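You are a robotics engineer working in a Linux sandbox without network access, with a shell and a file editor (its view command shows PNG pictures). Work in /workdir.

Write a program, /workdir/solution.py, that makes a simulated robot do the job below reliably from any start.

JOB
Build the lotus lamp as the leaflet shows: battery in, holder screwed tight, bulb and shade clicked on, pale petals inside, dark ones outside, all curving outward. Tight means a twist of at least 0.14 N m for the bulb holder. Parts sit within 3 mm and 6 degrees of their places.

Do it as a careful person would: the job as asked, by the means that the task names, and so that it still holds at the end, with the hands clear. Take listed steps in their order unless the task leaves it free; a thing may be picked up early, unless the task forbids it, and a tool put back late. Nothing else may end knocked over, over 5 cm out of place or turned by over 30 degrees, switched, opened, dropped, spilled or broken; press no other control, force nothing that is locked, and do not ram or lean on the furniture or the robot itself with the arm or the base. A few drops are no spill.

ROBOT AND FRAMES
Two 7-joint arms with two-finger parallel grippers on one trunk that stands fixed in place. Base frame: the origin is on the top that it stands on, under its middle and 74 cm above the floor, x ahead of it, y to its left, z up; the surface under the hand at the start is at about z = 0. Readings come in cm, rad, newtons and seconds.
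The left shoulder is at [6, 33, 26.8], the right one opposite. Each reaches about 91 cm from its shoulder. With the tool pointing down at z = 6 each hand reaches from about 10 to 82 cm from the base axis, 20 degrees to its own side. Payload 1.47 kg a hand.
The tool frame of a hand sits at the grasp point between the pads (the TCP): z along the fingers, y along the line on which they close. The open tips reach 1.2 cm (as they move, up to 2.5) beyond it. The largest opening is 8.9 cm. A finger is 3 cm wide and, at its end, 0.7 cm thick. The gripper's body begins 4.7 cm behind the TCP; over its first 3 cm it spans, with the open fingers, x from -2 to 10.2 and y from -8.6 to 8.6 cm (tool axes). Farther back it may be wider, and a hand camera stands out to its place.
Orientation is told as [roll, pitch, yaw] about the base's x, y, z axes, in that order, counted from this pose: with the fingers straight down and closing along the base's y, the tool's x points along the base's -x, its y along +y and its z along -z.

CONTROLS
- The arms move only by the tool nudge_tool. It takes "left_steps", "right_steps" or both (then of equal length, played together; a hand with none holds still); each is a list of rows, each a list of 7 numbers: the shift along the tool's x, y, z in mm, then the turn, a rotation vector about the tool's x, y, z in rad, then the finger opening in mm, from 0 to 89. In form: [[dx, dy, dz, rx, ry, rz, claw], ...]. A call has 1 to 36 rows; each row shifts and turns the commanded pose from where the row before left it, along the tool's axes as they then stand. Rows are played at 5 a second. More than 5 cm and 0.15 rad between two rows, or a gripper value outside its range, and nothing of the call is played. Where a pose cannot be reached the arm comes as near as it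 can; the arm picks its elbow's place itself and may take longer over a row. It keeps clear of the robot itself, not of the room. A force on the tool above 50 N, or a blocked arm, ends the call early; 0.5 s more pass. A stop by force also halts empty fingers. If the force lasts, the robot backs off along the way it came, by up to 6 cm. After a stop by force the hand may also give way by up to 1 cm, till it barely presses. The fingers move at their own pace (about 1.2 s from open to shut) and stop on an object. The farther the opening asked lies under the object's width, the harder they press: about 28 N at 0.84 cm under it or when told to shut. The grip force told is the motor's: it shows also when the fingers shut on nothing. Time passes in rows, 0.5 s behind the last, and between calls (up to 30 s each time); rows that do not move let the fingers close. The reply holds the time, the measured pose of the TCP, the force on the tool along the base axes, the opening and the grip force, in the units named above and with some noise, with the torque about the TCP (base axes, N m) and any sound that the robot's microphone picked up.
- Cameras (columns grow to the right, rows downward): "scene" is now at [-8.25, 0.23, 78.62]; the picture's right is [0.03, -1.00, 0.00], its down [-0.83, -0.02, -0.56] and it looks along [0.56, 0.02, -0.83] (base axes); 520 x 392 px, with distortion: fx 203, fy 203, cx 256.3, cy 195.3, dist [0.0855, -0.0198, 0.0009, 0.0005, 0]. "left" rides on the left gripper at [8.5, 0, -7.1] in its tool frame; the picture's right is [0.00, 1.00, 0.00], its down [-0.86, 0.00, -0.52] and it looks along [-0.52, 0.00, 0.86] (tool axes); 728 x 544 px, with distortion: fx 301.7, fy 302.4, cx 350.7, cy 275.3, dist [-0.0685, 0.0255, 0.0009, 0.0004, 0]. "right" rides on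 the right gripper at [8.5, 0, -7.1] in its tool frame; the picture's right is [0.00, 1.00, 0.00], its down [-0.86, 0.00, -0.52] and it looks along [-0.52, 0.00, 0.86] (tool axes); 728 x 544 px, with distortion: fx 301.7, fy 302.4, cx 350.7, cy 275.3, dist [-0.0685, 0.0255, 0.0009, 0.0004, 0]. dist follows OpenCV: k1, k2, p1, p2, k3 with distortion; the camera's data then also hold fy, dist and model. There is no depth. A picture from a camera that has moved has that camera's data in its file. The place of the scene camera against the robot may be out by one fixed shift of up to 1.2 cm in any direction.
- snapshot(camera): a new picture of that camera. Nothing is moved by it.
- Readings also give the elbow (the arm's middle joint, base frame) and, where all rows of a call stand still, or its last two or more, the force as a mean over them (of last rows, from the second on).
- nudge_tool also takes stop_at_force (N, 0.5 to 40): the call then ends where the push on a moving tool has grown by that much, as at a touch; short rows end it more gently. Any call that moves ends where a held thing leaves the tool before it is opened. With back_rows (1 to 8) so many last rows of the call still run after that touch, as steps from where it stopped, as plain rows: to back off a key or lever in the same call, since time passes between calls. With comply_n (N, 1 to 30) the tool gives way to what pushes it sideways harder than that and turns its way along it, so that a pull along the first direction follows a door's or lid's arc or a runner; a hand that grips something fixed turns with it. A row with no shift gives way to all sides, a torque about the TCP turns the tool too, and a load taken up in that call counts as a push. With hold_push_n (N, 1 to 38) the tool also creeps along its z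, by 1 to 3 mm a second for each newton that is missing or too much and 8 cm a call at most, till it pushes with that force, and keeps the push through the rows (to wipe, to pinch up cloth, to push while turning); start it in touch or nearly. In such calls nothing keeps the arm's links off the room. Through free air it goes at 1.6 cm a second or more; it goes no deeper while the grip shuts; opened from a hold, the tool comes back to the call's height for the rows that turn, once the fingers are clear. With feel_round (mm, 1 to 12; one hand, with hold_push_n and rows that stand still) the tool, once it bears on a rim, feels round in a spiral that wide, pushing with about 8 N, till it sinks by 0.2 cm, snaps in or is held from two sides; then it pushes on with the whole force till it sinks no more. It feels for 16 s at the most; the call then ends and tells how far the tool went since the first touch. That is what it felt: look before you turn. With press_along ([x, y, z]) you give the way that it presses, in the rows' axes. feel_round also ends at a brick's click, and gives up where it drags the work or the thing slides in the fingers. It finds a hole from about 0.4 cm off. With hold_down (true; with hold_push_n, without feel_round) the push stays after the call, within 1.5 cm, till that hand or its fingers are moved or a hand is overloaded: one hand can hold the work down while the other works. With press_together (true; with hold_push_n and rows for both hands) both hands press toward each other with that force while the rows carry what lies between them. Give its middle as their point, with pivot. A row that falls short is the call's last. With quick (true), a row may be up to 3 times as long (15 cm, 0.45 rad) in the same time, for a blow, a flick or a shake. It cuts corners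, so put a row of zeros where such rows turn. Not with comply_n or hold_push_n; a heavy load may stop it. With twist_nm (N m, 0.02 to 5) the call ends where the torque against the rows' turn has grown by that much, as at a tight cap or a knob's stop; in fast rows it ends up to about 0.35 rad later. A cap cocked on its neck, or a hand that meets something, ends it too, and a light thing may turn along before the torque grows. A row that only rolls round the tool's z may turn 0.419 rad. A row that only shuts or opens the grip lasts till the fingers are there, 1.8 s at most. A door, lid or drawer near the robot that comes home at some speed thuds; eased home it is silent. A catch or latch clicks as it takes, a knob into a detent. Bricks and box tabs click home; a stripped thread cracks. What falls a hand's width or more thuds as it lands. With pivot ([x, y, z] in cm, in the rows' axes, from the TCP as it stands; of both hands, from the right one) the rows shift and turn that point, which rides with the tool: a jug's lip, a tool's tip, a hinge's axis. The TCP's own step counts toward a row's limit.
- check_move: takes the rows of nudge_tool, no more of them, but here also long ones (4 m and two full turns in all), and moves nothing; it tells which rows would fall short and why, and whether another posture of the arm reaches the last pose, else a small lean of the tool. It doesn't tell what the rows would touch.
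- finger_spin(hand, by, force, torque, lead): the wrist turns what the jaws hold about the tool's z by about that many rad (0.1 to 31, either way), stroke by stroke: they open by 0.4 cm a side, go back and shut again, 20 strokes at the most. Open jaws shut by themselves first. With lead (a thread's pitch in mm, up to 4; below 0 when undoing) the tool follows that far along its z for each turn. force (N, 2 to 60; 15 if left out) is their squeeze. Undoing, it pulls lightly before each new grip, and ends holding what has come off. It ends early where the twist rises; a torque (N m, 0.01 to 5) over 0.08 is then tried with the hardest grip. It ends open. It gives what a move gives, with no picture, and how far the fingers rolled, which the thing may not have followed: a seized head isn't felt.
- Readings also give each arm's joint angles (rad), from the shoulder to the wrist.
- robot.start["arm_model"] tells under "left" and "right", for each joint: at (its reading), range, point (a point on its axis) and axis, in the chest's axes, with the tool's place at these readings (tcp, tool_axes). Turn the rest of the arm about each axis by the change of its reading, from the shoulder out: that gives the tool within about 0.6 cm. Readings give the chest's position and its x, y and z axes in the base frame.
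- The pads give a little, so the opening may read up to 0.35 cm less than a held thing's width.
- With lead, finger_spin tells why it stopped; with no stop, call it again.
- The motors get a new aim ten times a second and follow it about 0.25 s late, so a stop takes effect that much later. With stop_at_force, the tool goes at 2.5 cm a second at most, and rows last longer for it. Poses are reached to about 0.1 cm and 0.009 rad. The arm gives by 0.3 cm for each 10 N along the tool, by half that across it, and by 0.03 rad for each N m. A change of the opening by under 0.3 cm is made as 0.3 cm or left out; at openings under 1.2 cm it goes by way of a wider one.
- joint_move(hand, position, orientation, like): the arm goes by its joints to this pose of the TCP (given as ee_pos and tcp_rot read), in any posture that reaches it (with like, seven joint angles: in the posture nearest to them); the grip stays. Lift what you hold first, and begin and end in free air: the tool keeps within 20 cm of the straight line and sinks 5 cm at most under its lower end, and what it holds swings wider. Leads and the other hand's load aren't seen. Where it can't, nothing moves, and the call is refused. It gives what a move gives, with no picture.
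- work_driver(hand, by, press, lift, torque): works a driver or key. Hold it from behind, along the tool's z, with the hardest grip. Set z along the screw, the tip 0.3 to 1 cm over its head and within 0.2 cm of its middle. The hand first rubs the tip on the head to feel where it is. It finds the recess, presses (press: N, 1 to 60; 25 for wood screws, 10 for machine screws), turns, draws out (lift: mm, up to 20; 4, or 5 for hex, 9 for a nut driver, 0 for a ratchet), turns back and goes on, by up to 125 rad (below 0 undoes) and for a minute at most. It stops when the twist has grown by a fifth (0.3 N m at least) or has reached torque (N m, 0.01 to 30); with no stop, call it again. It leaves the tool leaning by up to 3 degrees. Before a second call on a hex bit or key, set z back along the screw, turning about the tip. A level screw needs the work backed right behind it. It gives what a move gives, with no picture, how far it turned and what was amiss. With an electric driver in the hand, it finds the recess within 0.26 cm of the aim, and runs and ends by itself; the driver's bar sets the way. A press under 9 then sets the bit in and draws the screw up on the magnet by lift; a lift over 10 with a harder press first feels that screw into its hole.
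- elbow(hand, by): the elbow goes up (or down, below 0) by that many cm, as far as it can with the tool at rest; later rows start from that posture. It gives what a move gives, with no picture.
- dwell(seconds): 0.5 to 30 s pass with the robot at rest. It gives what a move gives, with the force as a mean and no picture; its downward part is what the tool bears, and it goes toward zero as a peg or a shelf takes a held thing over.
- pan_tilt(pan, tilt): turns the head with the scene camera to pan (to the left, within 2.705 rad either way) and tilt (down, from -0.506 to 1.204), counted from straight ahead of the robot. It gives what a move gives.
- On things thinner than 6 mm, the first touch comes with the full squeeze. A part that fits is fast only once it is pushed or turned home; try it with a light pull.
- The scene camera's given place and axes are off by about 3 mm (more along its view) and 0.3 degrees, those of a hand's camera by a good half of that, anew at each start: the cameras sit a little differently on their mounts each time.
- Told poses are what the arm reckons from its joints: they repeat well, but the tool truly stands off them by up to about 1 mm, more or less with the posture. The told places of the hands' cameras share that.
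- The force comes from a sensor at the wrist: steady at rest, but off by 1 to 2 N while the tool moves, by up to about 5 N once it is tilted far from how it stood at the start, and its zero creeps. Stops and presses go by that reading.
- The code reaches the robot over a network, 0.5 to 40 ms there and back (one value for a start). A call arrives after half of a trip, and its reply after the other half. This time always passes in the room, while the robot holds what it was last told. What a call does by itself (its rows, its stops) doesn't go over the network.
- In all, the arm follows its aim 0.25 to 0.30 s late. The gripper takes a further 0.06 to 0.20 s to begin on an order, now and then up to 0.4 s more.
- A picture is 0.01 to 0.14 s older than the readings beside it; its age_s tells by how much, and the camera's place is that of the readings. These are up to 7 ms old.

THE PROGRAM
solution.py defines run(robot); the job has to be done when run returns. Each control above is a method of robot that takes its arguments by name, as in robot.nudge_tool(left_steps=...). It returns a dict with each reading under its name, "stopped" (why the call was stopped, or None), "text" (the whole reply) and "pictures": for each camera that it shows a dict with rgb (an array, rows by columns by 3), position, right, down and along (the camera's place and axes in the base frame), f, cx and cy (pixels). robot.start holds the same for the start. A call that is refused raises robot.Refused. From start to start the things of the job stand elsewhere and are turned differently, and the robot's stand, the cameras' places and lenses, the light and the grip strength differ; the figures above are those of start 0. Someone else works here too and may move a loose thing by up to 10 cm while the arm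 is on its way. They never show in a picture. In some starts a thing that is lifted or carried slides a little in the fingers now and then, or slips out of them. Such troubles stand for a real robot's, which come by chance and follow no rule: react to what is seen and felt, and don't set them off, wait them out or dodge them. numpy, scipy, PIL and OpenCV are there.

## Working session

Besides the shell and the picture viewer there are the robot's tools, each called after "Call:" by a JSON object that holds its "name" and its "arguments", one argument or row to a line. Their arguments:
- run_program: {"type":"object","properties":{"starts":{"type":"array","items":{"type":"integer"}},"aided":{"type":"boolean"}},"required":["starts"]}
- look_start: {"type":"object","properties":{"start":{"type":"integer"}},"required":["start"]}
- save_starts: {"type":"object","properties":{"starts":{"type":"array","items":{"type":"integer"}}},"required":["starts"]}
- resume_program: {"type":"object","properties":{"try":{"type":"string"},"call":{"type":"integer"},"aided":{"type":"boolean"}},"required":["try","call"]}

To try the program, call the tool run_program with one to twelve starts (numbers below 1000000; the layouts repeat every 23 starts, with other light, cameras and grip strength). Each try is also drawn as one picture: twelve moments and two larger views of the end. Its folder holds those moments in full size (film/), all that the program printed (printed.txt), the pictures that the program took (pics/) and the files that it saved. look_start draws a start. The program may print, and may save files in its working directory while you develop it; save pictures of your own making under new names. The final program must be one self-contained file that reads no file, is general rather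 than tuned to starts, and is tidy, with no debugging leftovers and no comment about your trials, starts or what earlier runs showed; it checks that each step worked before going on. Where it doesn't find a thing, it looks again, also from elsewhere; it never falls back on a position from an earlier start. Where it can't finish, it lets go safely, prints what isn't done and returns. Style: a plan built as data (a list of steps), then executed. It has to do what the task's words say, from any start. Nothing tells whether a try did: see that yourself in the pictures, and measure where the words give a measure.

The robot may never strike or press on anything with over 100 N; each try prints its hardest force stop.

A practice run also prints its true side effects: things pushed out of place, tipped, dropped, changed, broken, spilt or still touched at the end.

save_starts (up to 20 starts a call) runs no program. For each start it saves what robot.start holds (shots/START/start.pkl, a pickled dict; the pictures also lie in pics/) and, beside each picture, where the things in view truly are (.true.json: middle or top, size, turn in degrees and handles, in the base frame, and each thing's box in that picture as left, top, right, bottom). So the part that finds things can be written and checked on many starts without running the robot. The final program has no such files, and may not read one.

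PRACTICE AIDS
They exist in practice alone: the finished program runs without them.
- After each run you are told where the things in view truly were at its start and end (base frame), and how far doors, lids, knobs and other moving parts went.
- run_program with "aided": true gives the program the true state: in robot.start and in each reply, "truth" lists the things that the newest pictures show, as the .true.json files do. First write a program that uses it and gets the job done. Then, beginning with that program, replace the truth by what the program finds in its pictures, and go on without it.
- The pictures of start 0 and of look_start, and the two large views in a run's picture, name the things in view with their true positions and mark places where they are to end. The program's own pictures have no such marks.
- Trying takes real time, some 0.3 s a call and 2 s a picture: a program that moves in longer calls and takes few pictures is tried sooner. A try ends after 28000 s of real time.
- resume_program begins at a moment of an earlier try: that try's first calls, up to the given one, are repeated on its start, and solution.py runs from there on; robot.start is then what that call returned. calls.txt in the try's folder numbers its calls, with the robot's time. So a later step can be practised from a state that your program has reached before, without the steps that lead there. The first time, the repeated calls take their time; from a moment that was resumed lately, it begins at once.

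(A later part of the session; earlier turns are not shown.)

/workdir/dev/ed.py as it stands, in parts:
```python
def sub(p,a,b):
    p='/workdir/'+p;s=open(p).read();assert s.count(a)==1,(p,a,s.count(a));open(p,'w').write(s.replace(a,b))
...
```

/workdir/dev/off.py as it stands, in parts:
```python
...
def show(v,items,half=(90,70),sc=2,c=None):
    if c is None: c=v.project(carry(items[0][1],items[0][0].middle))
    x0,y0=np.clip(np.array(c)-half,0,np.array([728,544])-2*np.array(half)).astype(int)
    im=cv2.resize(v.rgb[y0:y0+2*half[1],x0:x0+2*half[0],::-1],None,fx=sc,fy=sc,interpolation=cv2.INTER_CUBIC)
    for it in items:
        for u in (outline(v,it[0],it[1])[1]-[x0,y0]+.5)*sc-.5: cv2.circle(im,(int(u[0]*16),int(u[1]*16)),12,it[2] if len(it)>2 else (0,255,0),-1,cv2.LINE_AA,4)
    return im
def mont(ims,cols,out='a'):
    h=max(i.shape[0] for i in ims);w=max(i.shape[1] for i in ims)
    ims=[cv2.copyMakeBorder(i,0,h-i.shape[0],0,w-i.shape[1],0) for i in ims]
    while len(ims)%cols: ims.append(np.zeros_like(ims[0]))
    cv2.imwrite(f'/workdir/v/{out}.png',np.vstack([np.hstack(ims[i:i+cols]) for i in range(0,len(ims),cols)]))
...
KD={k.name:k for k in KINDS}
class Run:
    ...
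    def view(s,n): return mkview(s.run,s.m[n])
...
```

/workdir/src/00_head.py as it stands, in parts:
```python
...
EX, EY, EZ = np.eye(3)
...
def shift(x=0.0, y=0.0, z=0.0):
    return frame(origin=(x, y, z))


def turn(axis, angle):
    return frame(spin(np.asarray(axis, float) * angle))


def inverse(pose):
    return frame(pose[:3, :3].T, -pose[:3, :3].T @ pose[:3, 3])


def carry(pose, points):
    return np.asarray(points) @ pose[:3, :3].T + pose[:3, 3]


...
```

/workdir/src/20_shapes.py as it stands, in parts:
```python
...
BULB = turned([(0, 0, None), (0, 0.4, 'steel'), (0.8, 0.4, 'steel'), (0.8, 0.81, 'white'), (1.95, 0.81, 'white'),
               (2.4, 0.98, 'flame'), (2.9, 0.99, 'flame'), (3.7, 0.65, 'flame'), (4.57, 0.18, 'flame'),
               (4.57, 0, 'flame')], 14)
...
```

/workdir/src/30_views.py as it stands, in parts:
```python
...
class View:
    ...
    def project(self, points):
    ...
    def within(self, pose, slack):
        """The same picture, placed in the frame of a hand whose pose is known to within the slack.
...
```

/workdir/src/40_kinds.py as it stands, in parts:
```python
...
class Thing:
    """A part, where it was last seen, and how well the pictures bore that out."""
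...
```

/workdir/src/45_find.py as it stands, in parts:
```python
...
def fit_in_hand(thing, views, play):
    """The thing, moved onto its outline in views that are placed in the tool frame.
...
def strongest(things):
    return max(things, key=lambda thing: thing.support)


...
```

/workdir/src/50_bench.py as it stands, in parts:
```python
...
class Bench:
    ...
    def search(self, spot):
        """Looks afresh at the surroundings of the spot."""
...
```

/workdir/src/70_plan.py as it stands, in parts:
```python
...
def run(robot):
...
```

View /workdir/v/a.png

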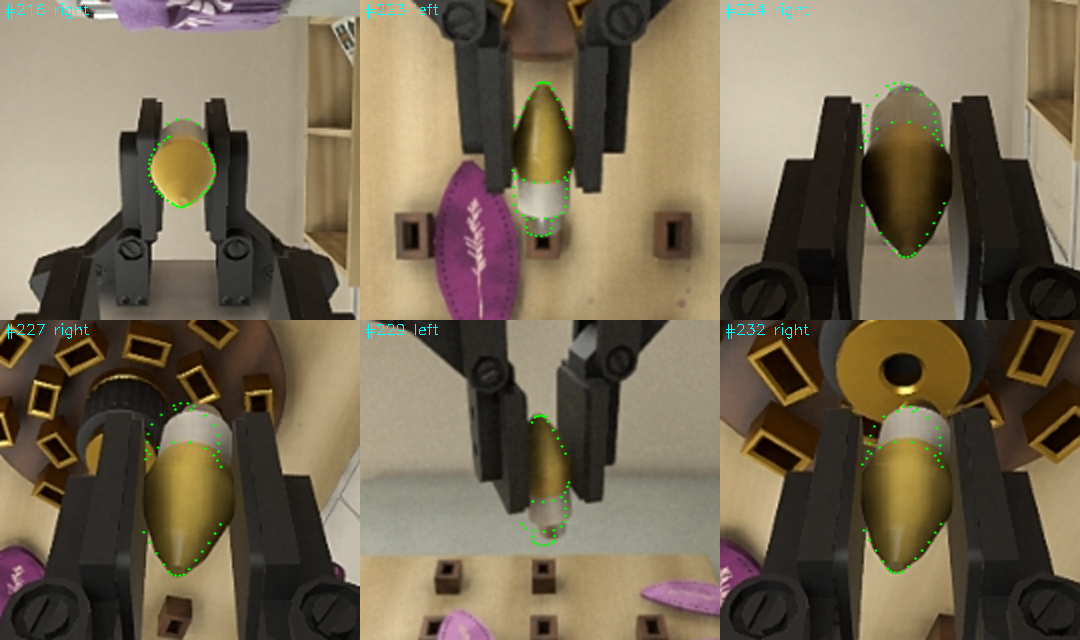

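```bash
cd /workdir && grep -n "def fit_in_hand" -B2 -A32 src/45_find.py; grep -n "def foremost" -A10 src/45_find.py; grep -n "def settle" -A16 src/45_find.py; cat dev/off.py | cut -c1-240 | head -20; cat dev/t_58.py
```

```text
165-
166-
167:def fit_in_hand(thing, views, play):
168-    """The thing, moved onto its outline in views that are placed in the tool frame.
169-
170-    Round parts stay midway between the pads, and all but the bulging bulb stay parallel to them.
171-    """
172-    shape, pose, roll, (place, tilt) = thing.kind.shape, thing.pose, 0.0, play
173-    play = (place, place, place, tilt, tilt, tilt)
174-    if not thing.kind.is_petal:
175-        rocks = shape is BULB
176-        along = pose[:3, 2] * (1, rocks, 1)
177-        pose = aim(along, np.cross(EY, along), thing.middle * (1, 0, 1)) @ shift(*-shape.middle)
178-        play, roll = (place, 0.02, place, tilt if rocks else 0.005, tilt, 0.005), yaw_of(inverse(pose) @ thing.pose)
179-    fits = [Thing(thing.kind, *refine(shape, pose, views, (12, 8, 5, 3, 2, 2) if place > 0.2 else (4, 3, 2), play))]
180-    pads, across = shift(z=1.6), pose[:3, 0] * np.sign(pose[1, 0])
181-    if thing.kind.is_petal and 0.7 < across[1] < 0.99:
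182-        squared = pads @ frame(spin(np.cross(across, EY))) @ inverse(pads) @ pose
183-        fits.append(Thing(thing.kind, *refine(shape, squared, views, (12, 8, 5, 3, 2, 2), play)))
184-    best = foremost(fits, 0.03)
185-    if best.support < 0.5 and place > 0.2 and (shape is not BULB or len(views) > 1):
186-        slips = [pads @ turn(EY, angle) @ inverse(pads) for angle in (-0.5, -0.3, -0.15, 0.15, 0.3, 0.5)]
187-        slips += [shift(x, 0, z) for x, z in ((0.9, 0), (-0.9, 0), (0, 0.9), (0, -0.9))]
188-        slid = [Thing(thing.kind, *refine(shape, slip @ pose, views, (14, 8, 5, 3, 2, 2), play)) for slip in slips]
189-        best = foremost([best] + slid, 0.1)
190-    return Thing(thing.kind, best.pose @ turn(EZ, roll), best.support)
191-
192-
193-def overlap(a, b):
194-    """The share of a that lies under or over b, and by how much b is higher there."""
195-    ours, theirs = a.points, b.points
196-    gap, nearest = cKDTree(theirs[:, :2]).query(ours[:, :2], distance_upper_bound=0.4)
197-    near = np.isfinite(gap)
198-    return near.mean(), np.mean(theirs[nearest[near], 2] - ours[near, 2]) if near.any() else 0.0
199-
277:def foremost(fits, margin):
278-    """The first of the fits, unless another is better by the margin."""
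279-    return strongest(fits) if strongest(fits).support > fits[0].support + margin else fits[0]
280-
281-
282-def credit(thing, board):
283-    """How far a fit is to be believed; a round part most likely lies or stands level on the board or the table."""
284-    points = carry(inverse(board), thing.points)
285-    level = not 0.17 < abs(thing.pose[2, 2]) < 0.985 and abs((points[:, 2] - floor_height(points)).min()) < 0.35
286-    return thing.support + 0.07 * (level and not thing.kind.is_petal) if plausible(thing, board) else 0.0
287-
159:def settle(thing, views, reaches=(7, 5, 3, 2, 2), play=(1.5, 0.4)):
160-    """The thing, moved onto its outline in the views."""
161-    place, tilt, roll = play[0], play[1], play[1]
162-    if not thing.kind.is_petal:
163-        tilt, roll = 0.02 if abs(thing.pose[2, 2]) > 0.98 else tilt, 0.01
164-    return Thing(thing.kind, *refine(thing.kind.shape, thing.pose, views, reaches, (place, place, place, tilt, tilt, roll)))
165-
166-
167-def fit_in_hand(thing, views, play):
168-    """The thing, moved onto its outline in views that are placed in the tool frame.
169-
170-    Round parts stay midway between the pads, and all but the bulging bulb stay parallel to them.
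171-    """
172-    shape, pose, roll, (place, tilt) = thing.kind.shape, thing.pose, 0.0, play
173-    play = (place, place, place, tilt, tilt, tilt)
174-    if not thing.kind.is_petal:
175-        rocks = shape is BULB
"""offline helpers: loads src/*.py"""
import glob,pickle,sys,time,json
for _f in sorted(glob.glob('/workdir/src/*.py')): exec(compile(open(_f).read(),_f,'exec'))
from scipy.optimize import least_squares
np.set_printoptions(precision=2,suppress=True,linewidth=180)
def pk(f): return pickle.load(open(f,'rb'))
def vw(f,mount=np.eye(4),cut=328):
    v=View(pk('/workdir/runs/'+f+'.pkl'),mount); v.free[cut:]=0; v.framed=v.free; v.name=f; return v
def dpose(d): return frame(spin(d[3:6]),d[:3])
def show(v,items,half=(90,70),sc=2,c=None):
    if c is None: c=v.project(carry(items[0][1],items[0][0].middle))
    x0,y0=np.clip(np.array(c)-half,0,np.array([728,544])-2*np.array(half)).astype(int)
    im=cv2.resize(v.rgb[y0:y0+2*half[1],x0:x0+2*half[0],::-1],None,fx=sc,fy=sc,interpolation=cv2.INTER_CUBIC)
    for it in items:
        for u in (outline(v,it[0],it[1])[1]-[x0,y0]+.5)*sc-.5: cv2.circle(im,(int(u[0]*16),int(u[1]*16)),12,it[2] if len(it)>2 else (0,255,0),-1,cv2.LINE_AA,4)
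    return im
def mont(ims,cols,out='a'):
    h=max(i.shape[0] for i in ims);w=max(i.shape[1] for i in ims)
    ims=[cv2.copyMakeBorder(i,0,h-i.shape[0],0,w-i.shape[1],0) for i in ims]
    while len(ims)%cols: ims.append(np.zeros_like(ims[0]))
import glob,re,numpy as np,collections
D=collections.defaultdict(list)
for f in sorted(glob.glob('/workdir/runs/04[2-9]_start*/log.txt')):
    L=open(f).read().split('\n');step=None;fr=False
    for i,l in enumerate(L):
        if '====' in l: step=l.split()[2]
        if 'RES bring' in l: fr=False
        if 'RES feel_round' in l: fr='sank' if 'it sank' in L[i+1] else 'timeout'
        if 'lowered' in l:
            v=np.array(re.search(r'\[([^]]*)\]',l).group(1).split(),float)
            nxt=next((m for m in L[i:] if '====' in m or '!!!!' in m),'')
            D[step].append((round(float(np.hypot(*v[:2])),2),v[2],fr,'!!!!' in nxt and nxt[9:60],f.split('/')[-2]))
for k,v in D.items():
    a=np.array([x[:2] for x in v]);print(k,len(v),np.percentile(a[:,0],[50,90,98]).round(2),np.percentile(a[:,1],[2,50,98]).round(2))
    for x in v:
        if x[0]>0.3 or x[3] or x[2]=='timeout': print('   ',x)
```

```bash
cd /workdir/dev && sed -n '/class Run/,$p' off.py | cut -c1-240; python t_58.py | cut -c1-150 | sed -n '/^bulb/,/^shade/p'
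```

```text
class Run:
    def __init__(s,run):
        s.run=glob.glob(f'/workdir/runs/*{run}')[-1].split('/')[-1];s.m={m['n']:m for m in metas(s.run)};s.things=stream(f'/workdir/runs/{s.run}/things.pk')
    def view(s,n): return mkview(s.run,s.m[n])
    def at(s,n,tag=None): return [t for t in s.things if t['n']==n and tag in(None,t['tag'])]
    def pic(s,n,half=(110,90),sc=2,i=-1,k=-1,plain=False):
        t=s.at(n)[i];v=s.view(t['views'][k]);T=t.get('tool',np.eye(4));sh=KD[t['kind']].shape
        im=show(v,[] if plain else [(sh,T@t['after'])],half,sc,v.project(carry(T@t['after'],sh.middle)));cv2.putText(im,f'{s.run[9:]}#{n}',(4,14),0,.5,(255,255,0),1);return im
def mkview(run,m,off=0):
    v=View.__new__(View);v.shadow=0.;v.__dict__.update(m);v.free=cv2.imdecode(m['png'],0);v.framed=np.zeros_like(v.free);v.framed[5:495,5:-5]=1
    v.rgb=np.ascontiguousarray(cv2.imread(m['file'])[...,::-1]);return v
def survey(run,n=23):
    ms=metas(run)[:n];vs=[mkview(run,m) for m in ms]
    try: base,cal=pk(f'/workdir/runs/{run}/cal.pk')
    except FileNotFoundError: return None,vs,[]
    if run.startswith('021'):
        try: base,cal=pk(f'/workdir/runs/{run}/cal2.pk')
        except FileNotFoundError:
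            base[2,3]=0;c={h:calibrate(base,[v for v in vs[:6] if v.cam==h]) for h in('left','right')};base=blend(c['left'][0],c['right'][0],.5)
            cal={h:(m,(base-b)[:3,3]) for h,(b,m) in c.items()};pickle.dump((base,cal),open(f'/workdir/runs/{run}/cal2.pk','wb'));print(cal['left'][1],base[:3,3])
        for v in vs: v.pose=shift(*cal[v.cam][1])@v.told@cal[v.cam][0]
    for v in vs: v.balance(carry(base,BOARD))
    tr={}
    for m in ms:
        for t in m['truth'] or []: tr[(t['name'],round(t['centre'][0]),round(t['centre'][1]))]=t
    out=[]
    for t in tr.values():
        if not any(t['name']==o['name'] and np.linalg.norm(np.subtract(t['centre'],o['centre']))<.3 for o in out): out.append(t)
    return base,vs,out
RUNS=[f'021_start{s}' for s in(1,4,7,12,13,19)]
bulb 39 [0.08 0.17 0.5 ] [-0.17  0.08  0.35]
    (0.11, np.float64(0.06), False, 'Changed the bulb does not click ', '044_start125')
    (0.48, np.float64(-0.05), 'sank', False, '045_start245')
    (0.17, np.float64(0.08), 'timeout', 'Misfit the bulb does not click ', '045_start249')
    (0.58, np.float64(-0.22), 'timeout', 'Changed the bulb does not click ', '046_start482')
    (0.46, np.float64(-0.16), 'sank', False, '047_start705')
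shade 36 [0.07 0.11 0.12] [-0.04  0.06  0.15]
```

```bash
cd /workdir/dev && cat > t_60.py <<'EOF'
from off import *
import re
def rockfit(thing,views,play):
    shape,pose=thing.kind.shape,thing.pose
    fits=[fit_in_hand(thing,views,play)]
    c=shift(*thing.middle)
    for a in (-0.3,-0.15,0.15,0.3):
        fits.append(fit_in_hand(Thing(thing.kind,c@turn(EX,a)@inverse(c)@pose),views,play))
    return fits
ims=[]
for d in sorted(glob.glob('/workdir/runs/04[2-9]_start*')):
    R=Run(d.split('/')[-1]);L=open(d+'/log.txt').read().split('\n')
    step=None
    for i,l in enumerate(L):
        if '====' in l: step=l.split()[2]
        if 'RES bring' in l: nb=int(l.split('n')[-1])
        if 'lowered' in l and step=='bulb':
            off=np.array(re.search(r'\[([^]]*)\]',l).group(1).split(),float)
            ts=[t for t in R.things if t['tag']=='hand' and t['kind']=='bulb' and t['n']<=nb and len(t['views'])==2]
            t=ts[-1];T=t['tool']
            first=[u for u in R.things if u['tag']=='hand' and u['n']==t['n']][0]
            vs=[R.view(n) for n in t['views']]
            vs=[v.within(T,0.04 if v.cam==t['arm'] else 0.12) for v in vs]
            th=Thing(KD['bulb'],first['before'])
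            fs=rockfit(th,vs,(0.5,0.15))
            b=strongest(fs)
            print(R.run,t['views'],'off %.2f'%np.hypot(*off[:2]),'sup',np.round([f.support for f in fs],2),'foot0',fs[0].pose[:3,3],'best',b.pose[:3,3],'logged',t['after'][:3,3])
            if np.hypot(*off[:2])>0.3 or np.linalg.norm(b.pose[:3,3]-fs[0].pose[:3,3])>0.15:
                for n in t['views']:
                    v=R.view(n);im=show(v,[(BULB,T@fs[0].pose),(BULB,T@b.pose,(255,0,255))],(60,70),3,v.project(carry(T@b.pose,BULB.middle)));cv2.putText(im,f'{R.run[9:]}#{n}',(4,14),0,.5,(255,255,0),1);ims.append(im)
mont(ims[:12],4)
EOF
python t_60.py 2>&1 | cut -c1-200
```

```text
044_start1002 [871, 872] off 0.04 sup [0.51 0.49 0.5  0.49 0.47] foot0 [-0.11  0.04  4.42] best [-0.11  0.04  4.42] logged [-0.24  0.09  4.35]
044_start125 [456, 457] off 0.11 sup [0.45 0.39 0.45 0.46 0.38] foot0 [-0.19  0.    4.2 ] best [-0.19 -0.02  4.21] logged [-0.25 -0.    4.21]
045_start231 [225, 227] off 0.08 sup [0.46 0.43 0.45 0.49 0.33] foot0 [-0.12  0.07  4.39] best [-0.12 -0.05  4.35] logged [-0.12  0.06  4.4 ]
045_start232 [185, 187] off 0.06 sup [0.61 0.61 0.61 0.6  0.56] foot0 [-0.01  0.01  4.46] best [-0.07  0.08  4.48] logged [-0.01  0.02  4.43]
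045_start233 [194, 196] off 0.15 sup [0.63 0.62 0.63 0.63 0.63] foot0 [-0.15  0.02  4.43] best [-0.14 -0.04  4.4 ] logged [-0.17  0.02  4.45]
045_start235 [188, 190] off 0.16 sup [0.53 0.47 0.48 0.54 0.52] foot0 [-0.02 -0.05  4.47] best [ 0.01 -0.1   4.46] logged [-0.   -0.05  4.48]
045_start236 [194, 196] off 0.09 sup [0.45 0.53 0.52 0.44 0.43] foot0 [-0.25 -0.07  4.54] best [-0.18  0.08  4.54] logged [-0.26 -0.04  4.59]
045_start239 [198, 200] off 0.19 sup [0.49 0.49 0.48 0.53 0.53] foot0 [0.05 0.08 4.46] best [0.06 0.03 4.46] logged [0.05 0.06 4.46]
045_start240 [237, 239] off 0.05 sup [0.29 0.41 0.38 0.3  0.25] foot0 [ 0.16 -0.25  4.16] best [0.11 0.38 4.09] logged [0.32 0.01 3.97]
045_start241 [195, 197] off 0.07 sup [0.47 0.43 0.51 0.46 0.43] foot0 [-0.13 -0.07  4.38] best [-0.08  0.    4.38] logged [-0.13 -0.07  4.38]
045_start244 [206, 208] off 0.07 sup [0.56 0.47 0.57 0.53 0.45] foot0 [-0.3   0.12  4.34] best [-0.29  0.16  4.3 ] logged [-0.28  0.14  4.3 ]
045_start245 [252, 254] off 0.48 sup [0.42 0.37 0.4  0.48 0.47] foot0 [-0.33 -0.06  4.33] best [-0.17 -0.18  4.33] logged [-0.39 -0.05  4.35]
045_start249 [203, 205] off 0.17 sup [0.51 0.52 0.52 0.42 0.49] foot0 [0.65 0.24 4.67] best [0.66 0.25 4.67] logged [0.64 0.24 4.69]
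045_start249 [267, 269] off 0.05 sup [0.55 0.56 0.57 0.57 0.53] foot0 [ 0.78 -0.07  4.3 ] best [ 0.79 -0.1   4.3 ] logged [ 0.77 -0.08  4.31]
045_start250 [282, 284] off 0.10 sup [0.42 0.37 0.37 0.43 0.44] foot0 [-0.13  0.01  4.41] best [-0.2  -0.08  4.37] logged [-0.12  0.02  4.43]
046_start460 [179, 181] off 0.08 sup [0.57 0.51 0.56 0.57 0.53] foot0 [-0.23 -0.19  4.14] best [-0.23 -0.19  4.14] logged [-0.22 -0.19  4.13]
046_start461 [231, 233] off 0.05 sup [0.57 0.49 0.55 0.59 0.57] foot0 [-0.06  0.02  4.24] best [-0.06  0.02  4.25] logged [-0.06  0.03  4.26]
046_start464 [159, 161] off 0.08 sup [0.53 0.56 0.53 0.54 0.52] foot0 [-0.25  0.14  4.39] best [-0.22  0.02  4.45] logged [-0.25  0.14  4.39]
046_start467 [200, 202] off 0.00 sup [0.58 0.58 0.59 0.58 0.57] foot0 [-0.1   0.01  4.44] best [-0.11  0.02  4.45] logged [-0.1   0.01  4.44]
046_start468 [223, 225] off 0.14 sup [0.49 0.52 0.53 0.55 0.53] foot0 [-0.07  0.01  4.41] best [ 0.08 -0.04  4.35] logged [ 0.06 -0.01  4.36]
046_start472 [179, 181] off 0.09 sup [0.58 0.6  0.6  0.54 0.5 ] foot0 [-0.12  0.    4.36] best [-0.14  0.06  4.38] logged [-0.13  0.01  4.38]
046_start473 [185, 187] off 0.09 sup [0.47 0.5  0.49 0.55 0.48] foot0 [-0.03  0.07  4.36] best [-0.02 -0.02  4.46] logged [-0.05  0.04  4.52]
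046_start476 [211, 213] off 0.04 sup [0.49 0.46 0.49 0.49 0.48] foot0 [-0.05 -0.04  4.37] best [-0.05 -0.04  4.37] logged [-0.04 -0.04  4.37]
046_start477 [181, 183] off 0.11 sup [0.48 0.47 0.51 0.44 0.42] foot0 [ 0.01 -0.02  4.51] best [0.05 0.03 4.43] logged [ 0.02 -0.    4.53]
046_start478 [197, 199] off 0.05 sup [0.64 0.62 0.63 0.64 0.63] foot0 [-0.16  0.02  4.46] best [-0.16  0.02  4.46] logged [-0.16  0.02  4.48]
046_start481 [188, 190] off 0.08 sup [0.58 0.52 0.58 0.6  0.61] foot0 [-0.14 -0.04  4.38] best [-0.13 -0.01  4.42] logged [-0.13 -0.03  4.38]
046_start482 [175, 177] off 0.58 sup [0.58 0.55 0.63 0.58 0.43] foot0 [-0.18  0.    4.77] best [-0.17  0.05  4.77] logged [-0.18  0.    4.77]
047_start692 [171, 173] off 0.08 sup [0.66 0.64 0.66 0.65 0.64] foot0 [0.07 0.01 4.47] best [0.07 0.01 4.47] logged [0.06 0.01 4.48]
047_start693 [186, 188] off 0.05 sup [0.57 0.56 0.55 0.58 0.54] foot0 [-0.03 -0.05  4.33] best [-0.01 -0.08  4.33] logged [-0.   -0.06  4.33]
047_start695 [217, 219] off 0.14 sup [0.66 0.63 0.65 0.65 0.55] foot0 [-0.58  0.15  3.59] best [-0.58  0.15  3.59] logged [-0.57  0.15  3.56]
047_start696 [217, 219] off 0.09 sup [0.52 0.53 0.52 0.5  0.53] foot0 [ 0.06 -0.07  4.45] best [ 0.05 -0.07  4.44] logged [ 0.07 -0.06  4.45]
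047_start699 [197, 199] off 0.08 sup [0.58 0.58 0.61 0.51 0.48] foot0 [-0.34 -0.03  4.5 ] best [-0.32  0.03  4.54] logged [-0.4  -0.02  4.51]
047_start700 [220, 222] off 0.12 sup [0.49 0.51 0.49 0.48 0.48] foot0 [-0.16 -0.26  4.82] best [-0.14 -0.08  4.83] logged [-0.24 -0.25  4.83]
047_start705 [227, 229] off 0.46 sup [0.41 0.55 0.39 0.33 0.29] foot0 [-0.15  0.04  4.4 ] best [-0.04  0.5   4.24] logged [-0.11  0.05  4.41]
047_start707 [205, 207] off 0.10 sup [0.55 0.57 0.54 0.56 0.56] foot0 [0.01 0.06 4.44] best [0.01 0.03 4.45] logged [-0.01  0.06  4.46]
047_start709 [193, 195] off 0.05 sup [0.57 0.56 0.57 0.57 0.55] foot0 [0.03 0.01 4.53] best [0.03 0.01 4.53] logged [0.03 0.01 4.53]
047_start710 [188, 190] off 0.09 sup [0.57 0.56 0.61 0.54 0.49] foot0 [-0.23 -0.01  4.42] best [-0.21  0.03  4.44] logged [-0.29 -0.03  4.41]
047_start711 [196, 198] off 0.06 sup [0.56 0.53 0.54 0.58 0.56] foot0 [-0.09  0.04  4.5 ] best [-0.07 -0.01  4.51] logged [-0.07  0.04  4.51]
047_start712 [194, 196] off 0.08 sup [0.59 0.58 0.59 0.58 0.6 ] foot0 [-0.4   0.01  4.49] best [-0.4  -0.05  4.48] logged [-0.42  0.02  4.52]
```

```bash
cd /workdir/dev && cat > e33.py <<'EOF'
from ed import *
F='src/45_find.py'
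sub(F,"""        slips += [shift(x, 0, z) for x, z in ((0.9, 0), (-0.9, 0), (0, 0.9), (0, -0.9))]
""","""        slips += [shift(x, 0, z) for x, z in ((0.9, 0), (-0.9, 0), (0, 0.9), (0, -0.9))]
        bulge = shift(*carry(pose, shape.middle))
        slips += [bulge @ turn(EX, angle) @ inverse(bulge) for angle in (-0.3, -0.15, 0.15, 0.3) if shape is BULB]
""")
EOF
python e33.py && python t_60.py 2>&1 | cut -c1-200 | grep -E "705|245|240|482"; cd .. && cat src/35_base.py src/40_kinds.py
```

```text
045_start240 [237, 239] off 0.05 sup [0.29 0.41 0.38 0.3  0.36] foot0 [ 0.16 -0.25  4.16] best [0.11 0.38 4.09] logged [0.32 0.01 3.97]
045_start245 [252, 254] off 0.48 sup [0.42 0.37 0.4  0.48 0.47] foot0 [-0.33 -0.06  4.33] best [-0.17 -0.18  4.33] logged [-0.39 -0.05  4.35]
046_start482 [175, 177] off 0.58 sup [0.58 0.63 0.63 0.58 0.61] foot0 [-0.18  0.    4.77] best [-0.17  0.05  4.77] logged [-0.18  0.    4.77]
047_start705 [227, 229] off 0.46 sup [0.41 0.55 0.39 0.33 0.4 ] foot0 [-0.15  0.04  4.4 ] best [-0.04  0.5   4.24] logged [-0.11  0.05  4.41]
# ---------------------------------------------------------------------------- the lamp's base

SOCKET_TOP, CUP_TOP, BOARD_TOP = 4.68, 5.18, 0.88
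SOCKETS = {PALE: [turn(EZ, (k - 2) * np.pi / 4) @ shift(0, 4.62, SOCKET_TOP) for k in range(8)],
           DARK: [turn(EZ, (k - 1.5) * np.pi / 4) @ shift(0, 7.45, SOCKET_TOP) for k in range(8)]}
STANDS = [shift(x, side * y, 2.8) @ turn(EZ, np.pi / 2)
          for side in (-1, 1) for x in (-8.2, 0, 8.2) for y in (20, 28, 36) if x >= 0 or y < 36]


class Rims:
    """The bright rims of the sockets, in the frame of the lamp's base: origin under its middle, x as the robot's."""

    def __init__(self):
        spots, outward = [], []
        for (width, depth), sink, sign in (((2.3, 1.48), 0.1, 1), ((1.64, 0.84), 0.25, -1)):
            for side in (-1, 1):
                spots += [(s * width / 2, side * depth / 2, -sink) for s in (-0.7, -0.25, 0.25, 0.7)]
                spots += [(side * width / 2, s * depth / 2, -sink) for s in (-0.4, 0.4)]
                outward += [sign * side * EY] * 4 + [sign * side * EX] * 2
        sockets = SOCKETS[PALE] + SOCKETS[DARK]
        self.spots = np.concatenate([carry(socket, spots) for socket in sockets])
        self.outward = np.concatenate([outward @ socket[:3, :3].T for socket in sockets])
        self.middle = SOCKET_TOP * EZ

    def edges(self, view, _, pose):
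        pixels, ahead, out = view.project(carry(pose, [self.spots, self.spots + 0.1 * np.cross(self.outward, EZ),
                                                       self.spots + 0.05 * self.outward]))
        normals = unit(ahead - pixels) @ [[0, 1], [-1, 0]]
        normals *= np.sign(np.sum(normals * (out - pixels), 1, keepdims=True))
        keep = (sample(view.free, pixels) > 0) & (view.colours(pixels)[:, 0] < 0.2)
        return self.spots[keep], pixels[keep], normals[keep], None


RIMS = Rims()


def lattice(*ranges):
    return np.stack(np.meshgrid(*[np.linspace(*span) for span in ranges], indexing='ij'), -1).reshape(-1, len(ranges))


def base_points():
    """Points on the lamp's base and its sockets."""
    disc = lattice((-9.3, 9.3, 32), (-9.3, 9.3, 32), (2.55, 2.55, 1))
    disc = [disc[np.hypot(disc[:, 0], disc[:, 1]) < 9], [9.25 * heading(a) + 2.45 * EZ for a in np.arange(0, 6.28, 0.05)]]
    sockets = [carry(pose, lattice((-1.15, 1.15, 5), (-0.74, 0.74, 3), (-1, 0, 2))) for pose in sum(SOCKETS.values(), [])]
    return np.concatenate(disc + sockets + [[1.9 * heading(a) + CUP_TOP * EZ for a in np.arange(0, 6.28, 0.3)]])


def fixture_points():
    """Points on the stands, the leaflet and the window sill, in the board's frame: the one that the base has at first."""
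    stands = [carry(pose, lattice((-1.38, 1.38, 6), (-1.02, 1.02, 5), (0, 0, 1))) for pose in STANDS]
    ring = [1.2 * heading(a) + (14.4, 21.5, 1.8) for a in np.arange(0, 6.28, 0.3)]
    leaflet = [lattice((-15.2 - 0.577 * z, 0, 1), (-21, 21, 57 if z < 8 else 29), (z, 0, 1))
               for z in np.r_[0:8:0.7, 8.7:27:1.5]]
    sill = lattice((1, 45, 23), (-58, -52.5, 3), (21, 31, 5))
    return np.concatenate(stands + [ring, sill] + leaflet)


def floor_height(points):
    """The height of the board or the table under points in the board's frame; beyond the table there is room below it."""
    x, y, _ = points.T
    return np.select([x > 22.2, (x > -15.8) & (x < 19.7) & (np.abs(y) < 41.3)], [-2, BOARD_TOP], 0.0)


BASE_POINTS, FIXTURES = base_points(), fixture_points()
BOARD = np.array([spot for spot in lattice((-14, 19, 23), (-40, 40, 54), (BOARD_TOP, 0, 1)) if np.hypot(*spot[:2]) > 12])
ROOM_CORNER = np.array([-62.5, -59.3, 1.0])


def find_base(views, yaw=0.0, least=0.3):
    """The pose of the lamp's base, found by the pattern of its sockets; None if the views don't show it.

    The pattern repeats with each eighth of a turn; the pose given is the one that is turned nearest to the yaw.
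    """
    ground = lattice((20, 72, 157), (-40, 40, 241), (SOCKET_TOP, 0, 1)).reshape(157, 241, 3)
    found = []
    for view in views:
        pixels = view.project(ground)
        colours = view.colours(pixels)
        gleam = likeness(colours, 'brass') * np.clip(colours[..., 2] - 3.3, 0, 1.5) * sample(view.free, pixels)
        matches = []
        for angle in yaw + np.radians(np.arange(-21, 23, 3)):
            pattern = np.zeros((61, 61), np.float32)
            pattern[tuple(np.round(3 * carry(turn(EZ, angle), RIMS.spots)[:, :2] + 30).astype(int).T)] = 1
            _, score, _, (column, row) = cv2.minMaxLoc(
                cv2.matchTemplate(gleam, cv2.GaussianBlur(pattern, (0, 0), 0.7), cv2.TM_CCOEFF))
            matches.append((score, shift(*ground[row + 30, column + 30, :2]) @ turn(EZ, angle)))
        found += [fit_base(pose, [view], 1.0) for _, pose in sorted(matches, key=lambda match: -match[0])[:3]]
    pose, support = max(found, key=lambda fit: fit[1], default=(None, 0))
    return pose if support > least else None


def fit_base(pose, views, play):
    return refine(RIMS, pose, views, (4, 3, 2, 1.5), (play, play, 0.001, 0.001, 0.001, play / 15), RIMS.edges)


def calibrate(base, views):
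    """The pose of the base and how the camera sits on its mount, from one camera's views of the base."""
    def unpack(values):
        mount = twist(values[4:])
        for view in views:
            view.pose = view.told @ mount
        return base @ frame(spin(values[3] * EZ), values[:3]), mount

    def misfit(values):
        pose = unpack(values)[0]
        errors = [clarity * np.sum((view.project(carry(pose, spots)) - found) * normals, 1)
                  for view, spots, found, normals, clarity in edges]
        return np.concatenate(errors)

    spread = np.array([2, 2, 0.03, 0.1] + [0.18] * 3 + [0.003] * 3)
    values, poses = np.zeros(len(spread)), [find_base([view], yaw_of(base), 0.15) for view in views]
    poses = [base if pose is None or apart(pose, base)[0] > 2 else pose for pose in poses]
    for reach, scale in ((4, 20), (4, 2), (3, 1.5), (2, 1), (1.5, 0.75)):
        edges = []
        for view, pose in zip(views, poses):
            spots, pixels, normals, _ = RIMS.edges(view, RIMS, pose)
            if len(spots):
                offset, clarity = find_edges(view, pixels, normals, None, reach)
                edges.append((view, spots, pixels + offset[:, None] * normals, normals, clarity))
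        for _ in range(3):
            error = misfit(values)
            slope = np.array([misfit(values + 0.01 * step) - error for step in np.diag(spread)]) * 100
            weight = 0.1 / (1 + (error / scale) ** 2) ** 2
            values -= spread * np.linalg.solve((slope * weight) @ slope.T + np.eye(len(spread)),
                                               slope @ (weight * error) + values / spread)
        poses = [unpack(values)[0]] * len(views)
    return unpack(values)


# ---------------------------------------------------------------------------- parts and grasps

@dataclass(eq=False)
class Kind:
    """A kind of part and the ways to hold it."""
    name: str
    shape: Shape
    squeeze: float            # how far under the part's width the fingers are sent
    tips: np.ndarray          # where the fingertips are in the end grasp, the one that the part is fitted with
    width: float              # the part's width there
    sides: list               # other grasps: middle of the pads, closing axis (None: any), width, merit

    is_petal = property(lambda self: isinstance(self.shape, Petal))
    count = property(lambda self: 8 if self.is_petal else 1)

    def end_grasps(self, lean=0.0):
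        """Tool poses in the part's frame. The tool may lean, in the plane of its pads."""
        centre = self.tips @ shift(z=-1.5 - (0 if self.is_petal else 1.2 * abs(lean)))
        return [centre @ turn(EZ, roll) @ turn(EY, lean) @ shift(z=1.5 - tip_reach(self.width))
                for roll in np.arange(0, 6.2, np.pi if self.is_petal else np.pi / 6)]


def round_kind(name, shape, squeeze, tips, width, sides):
    sides = [(z * EZ, None, across, merit) for z, across, merit in sides] + [(shape.middle, EZ, 2 * shape.middle[2], -0.8)]
    return Kind(name, shape, squeeze, aim(-EZ, EX, tips * EZ), width, sides)


def petal_kind(name, shape):
    pinch, tip = (shape.section(share)[:3, 3] for share in (0.66, 1))
    sides = [(z * EZ, EX, 1.6, merit) for z, merit in ((0.4, 0.25), (-0.1, 0.1), (-0.6, -0.3))] + [(0.4 * EZ, EY, 0.8, 0.0)]
    sides += [(shape.section(share)[:3, 3], EX, 2 * shape.half_width, merit)
              for share, merit in ((0.22, -0.3), (0.33, 0.0), (0.43, 0.0), (0.6, -0.2))]
    sides += [(shape.section(share)[:3, 3], shape.section(share)[:3, 1], 0.55, 0.1) for share in (0.2, 0.4)]
    return Kind(name, shape, 0.42, aim(pinch - tip, EX, pinch), 0.55, sides)


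BATTERY_KIND = round_kind('battery', BATTERY, 0.7, 1.9, 3.0, [(0.0, 3.0, 0), (1.7, 3.0, -0.6)])
HOLDER_KIND = round_kind('holder', HOLDER, 0.8, 1.6, 4.8, [(-0.2, 4.8, 0), (1.5, 4.8, -0.6)])
BULB_KIND = round_kind('bulb', BULB, 0.5, 1.9, 2.0, [(0.05, 1.6, 0), (2.6, 2.0, -0.6), (3.8, 2.0, -0.6)])
SHADE_KIND = round_kind('shade', SHADE, 0.6, 4.0, 4.5, [(z, 4.5, -0.6 * (z > 2)) for z in (0.4, 1.2, 1.9, 3.2, 4.3, 5.4)])
PALE_KIND, DARK_KIND = petal_kind('pale petal', PALE), petal_kind('dark petal', DARK)
KINDS = [BATTERY_KIND, HOLDER_KIND, BULB_KIND, SHADE_KIND, PALE_KIND, DARK_KIND]


@dataclass(eq=False)
class Thing:
    """A part, where it was last seen, and how well the pictures bore that out."""
    kind: Kind
    pose: np.ndarray
    support: float = 1.0

    points = property(lambda self: carry(self.pose, self.kind.shape.skin))
    middle = property(lambda self: carry(self.pose, self.kind.shape.middle))


@dataclass(eq=False)
class Grasp:
    """A tool pose on a part, and the part's pose in the tool frame there."""
    pose: np.ndarray
    hold: np.ndarray
    width: float
    by_end: bool
    opening: float = 0.0
    merit: float = 0.0


@functools.lru_cache(None)
def hand_points(width):
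    return np.concatenate([lattice(*[(a, b, int((b - a) / (0.6 if high[2] > -2 else 1.5)) + 2) for a, b in zip(low, high)])
                           for low, high in hand_boxes(width)])


def second_grasps(kind, grasp):
    """The end grasps that stay clear of a hand which has this grasp on the part, across its length."""
    points = hand_points(round(grasp.width, 1))
    points = points[np.linalg.norm(points - (grasp.hold @ kind.tips)[:3, 3], axis=1) < 12]
    boxes = np.r_[hand_boxes(kind.width), hand_boxes(kind.width + 1.6)]
    ends = kind.end_grasps() if abs(grasp.hold[1, 2]) < 0.8 else []
    return (end for end in ends if box_gaps(boxes, carry(inverse(grasp.hold @ end), points)).min() > 0.1)


@functools.lru_cache(500)
def leads_on(kind, grasp):
    """Whether a part in this grasp can be fitted, at once or by the other hand."""
    return grasp.by_end or next(second_grasps(kind, grasp), None) is not None


def headroom(tips, width, opening, floor):
    """How far the fingertips, in this frame, are above the floor on their way from the opening to the width."""
    corners = carry(tips, [(x, side * y / 2, 0) for x in (-1.4, 0, 1.4) for side in (-1, 1) for y in (width, opening + 1.4)])
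    return (corners[:, 2] - floor(corners)).min()


TILTS = (0, 0.3, -0.3, 0.6, -0.6)


def closings(pose, axis):
    """Lines on which the fingers may close about a part, each with its cost."""
    if axis is None:
        across = unit(np.cross(pose[:3, 2], EZ))
        return [(spin(angle * pose[:3, 2]) @ across, 0.0) for angle in (0, 0.4, -0.4)]
    exact = pose[:3, :3] @ axis
    level = unit(exact * (1, 1, 0))
    lines = [(exact, 0.0)] + [(unit(exact + share * (level - exact)), 0.7 * share * abs(exact[2]))
                              for share in (0.25, 0.5, 1) if 0.08 / share < abs(exact[2]) < 0.6 / share]
    return lines + [(spin(yaw * EZ) @ lines[-1][0], lines[-1][1] + 0.35) for yaw in (0.25, -0.25)]


def grasp_poses(thing, floor):
    """Ways to take the thing as it lies, whatever is around it: the fingertips' frame, the width, and the merit."""
    kind, pose = thing.kind, thing.pose
    upright = pose[2, 2] > (0.8 if kind.is_petal else 0.87)
    if upright:
        for lean in (0, 0.35, -0.35) if kind.is_petal else (0, 0.3, -0.3, 0.55, -0.55):
            ends = kind.end_grasps(lean)
            for end in ends[:len(ends) // 2]:
                yield pose @ end @ shift(z=tip_reach(kind.width)), kind.width, 1.0 - 1.5 * abs(lean), True
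        if not kind.is_petal:
            return
    if pose[2, 2] < -0.87 and not kind.is_petal:
        for roll, lean in itertools.product(np.arange(0, 3, np.pi / 6), (0, 0.3, -0.3)):
            yield pose @ turn(EZ, roll) @ turn(EY, lean) @ shift(z=1.3), kind.width, 1.0 - 1.5 * abs(lean), False
        return
    edges = carry(pose, kind.shape.marks)
    for spot, axis, usual, merit in kind.sides:
        for (closing, cost), tilt in itertools.product(closings(pose, axis), (0.85, -0.85) if upright else TILTS):
            along = spin(tilt * closing) @ unit(closing[2] * closing - EZ)
            if along[2] > -0.62:
                continue
            axes = aim(along, np.cross(closing, along), carry(pose, spot))
            local = carry(inverse(axes), edges)
            beyond = np.maximum(np.abs(local[:, 0]), local[:, 2]) - 1.5
            local, widest = local[beyond < 0], np.ptp(local[beyond < 0.35, 1])
            low, high = local[:, 1].min(), local[:, 1].max()
            if not -0.6 < high - low - usual < 0.4 or widest > high - low + 0.25:
                continue
            contact = max(local[np.abs(local[:, 1] - y) < 0.1, 2].mean() for y in (low, high))
            tips = axes @ shift(0, (low + high) / 2, contact)
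            deepest = min(1.2, (headroom(tips, high - low, high - low + 1.1, floor) - 0.1) / -along[2])
            for bite in [bite for bite, need in ((deepest, 0.15), (0.4, 0.65)) if deepest > need]:
                yield (tips @ shift(z=bite), high - low,
                       merit - cost + min(bite, 0.8, 3 * bite - 0.7) - 1.2 * (1 + along[2]) - 0.15 * abs(tilt), False)


def rank_grasps(thing, obstacles, floor):
    """The grasps that have room, best first."""
    own, grasps = thing.points, []
    near = obstacles[np.linalg.norm(obstacles - thing.middle, axis=1) < 22]
    for tips, width, merit, by_end in grasp_poses(thing, floor):
        pose = tips @ shift(z=-tip_reach(width))
        shut, back = hand_boxes(width), inverse(pose)
        if not by_end and box_gaps(shut, carry(back, own)).min() < -0.12:
            continue
        local = carry(back, near)
        local = local[(local[:, 2] < 3.3) & (np.abs(local[:, 1]) < width / 2 + 2.8 + 4 * (local[:, 2] < -1.2))
                      & (np.abs(local[:, 0]) < np.where(local[:, 2] < -3.9, 11.2, 2.3))]
        for flip in (np.eye(4), turn(EZ, np.pi)):
            gaps = []
            for margin in (0.7, 0.4):
                wide = hand_boxes(width + 2 * margin)
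                swept = np.stack([np.minimum(shut[:, 0], wide[:, 0]), np.maximum(shut[:, 1], wide[:, 1])], 1)
                swept[:, 0, 2] = -40
                gaps.append((min(margin, box_gaps(swept, carry(flip, local)).min(initial=9)), margin))
                if gaps[-1][0] > 0.4:
                    break
            gap, margin = max(gaps)
            if gap > 0:
                hold = flip @ back @ thing.pose
                in_sight = 0.1 * np.clip(carry(hold, thing.kind.shape.middle)[0], -1, 1)
                grasps.append(Grasp(pose @ flip, hold, width, by_end, width + 2 * margin, merit + 1.6 * gap + in_sight))
    return sorted(grasps, key=lambda grasp: -grasp.merit)
```

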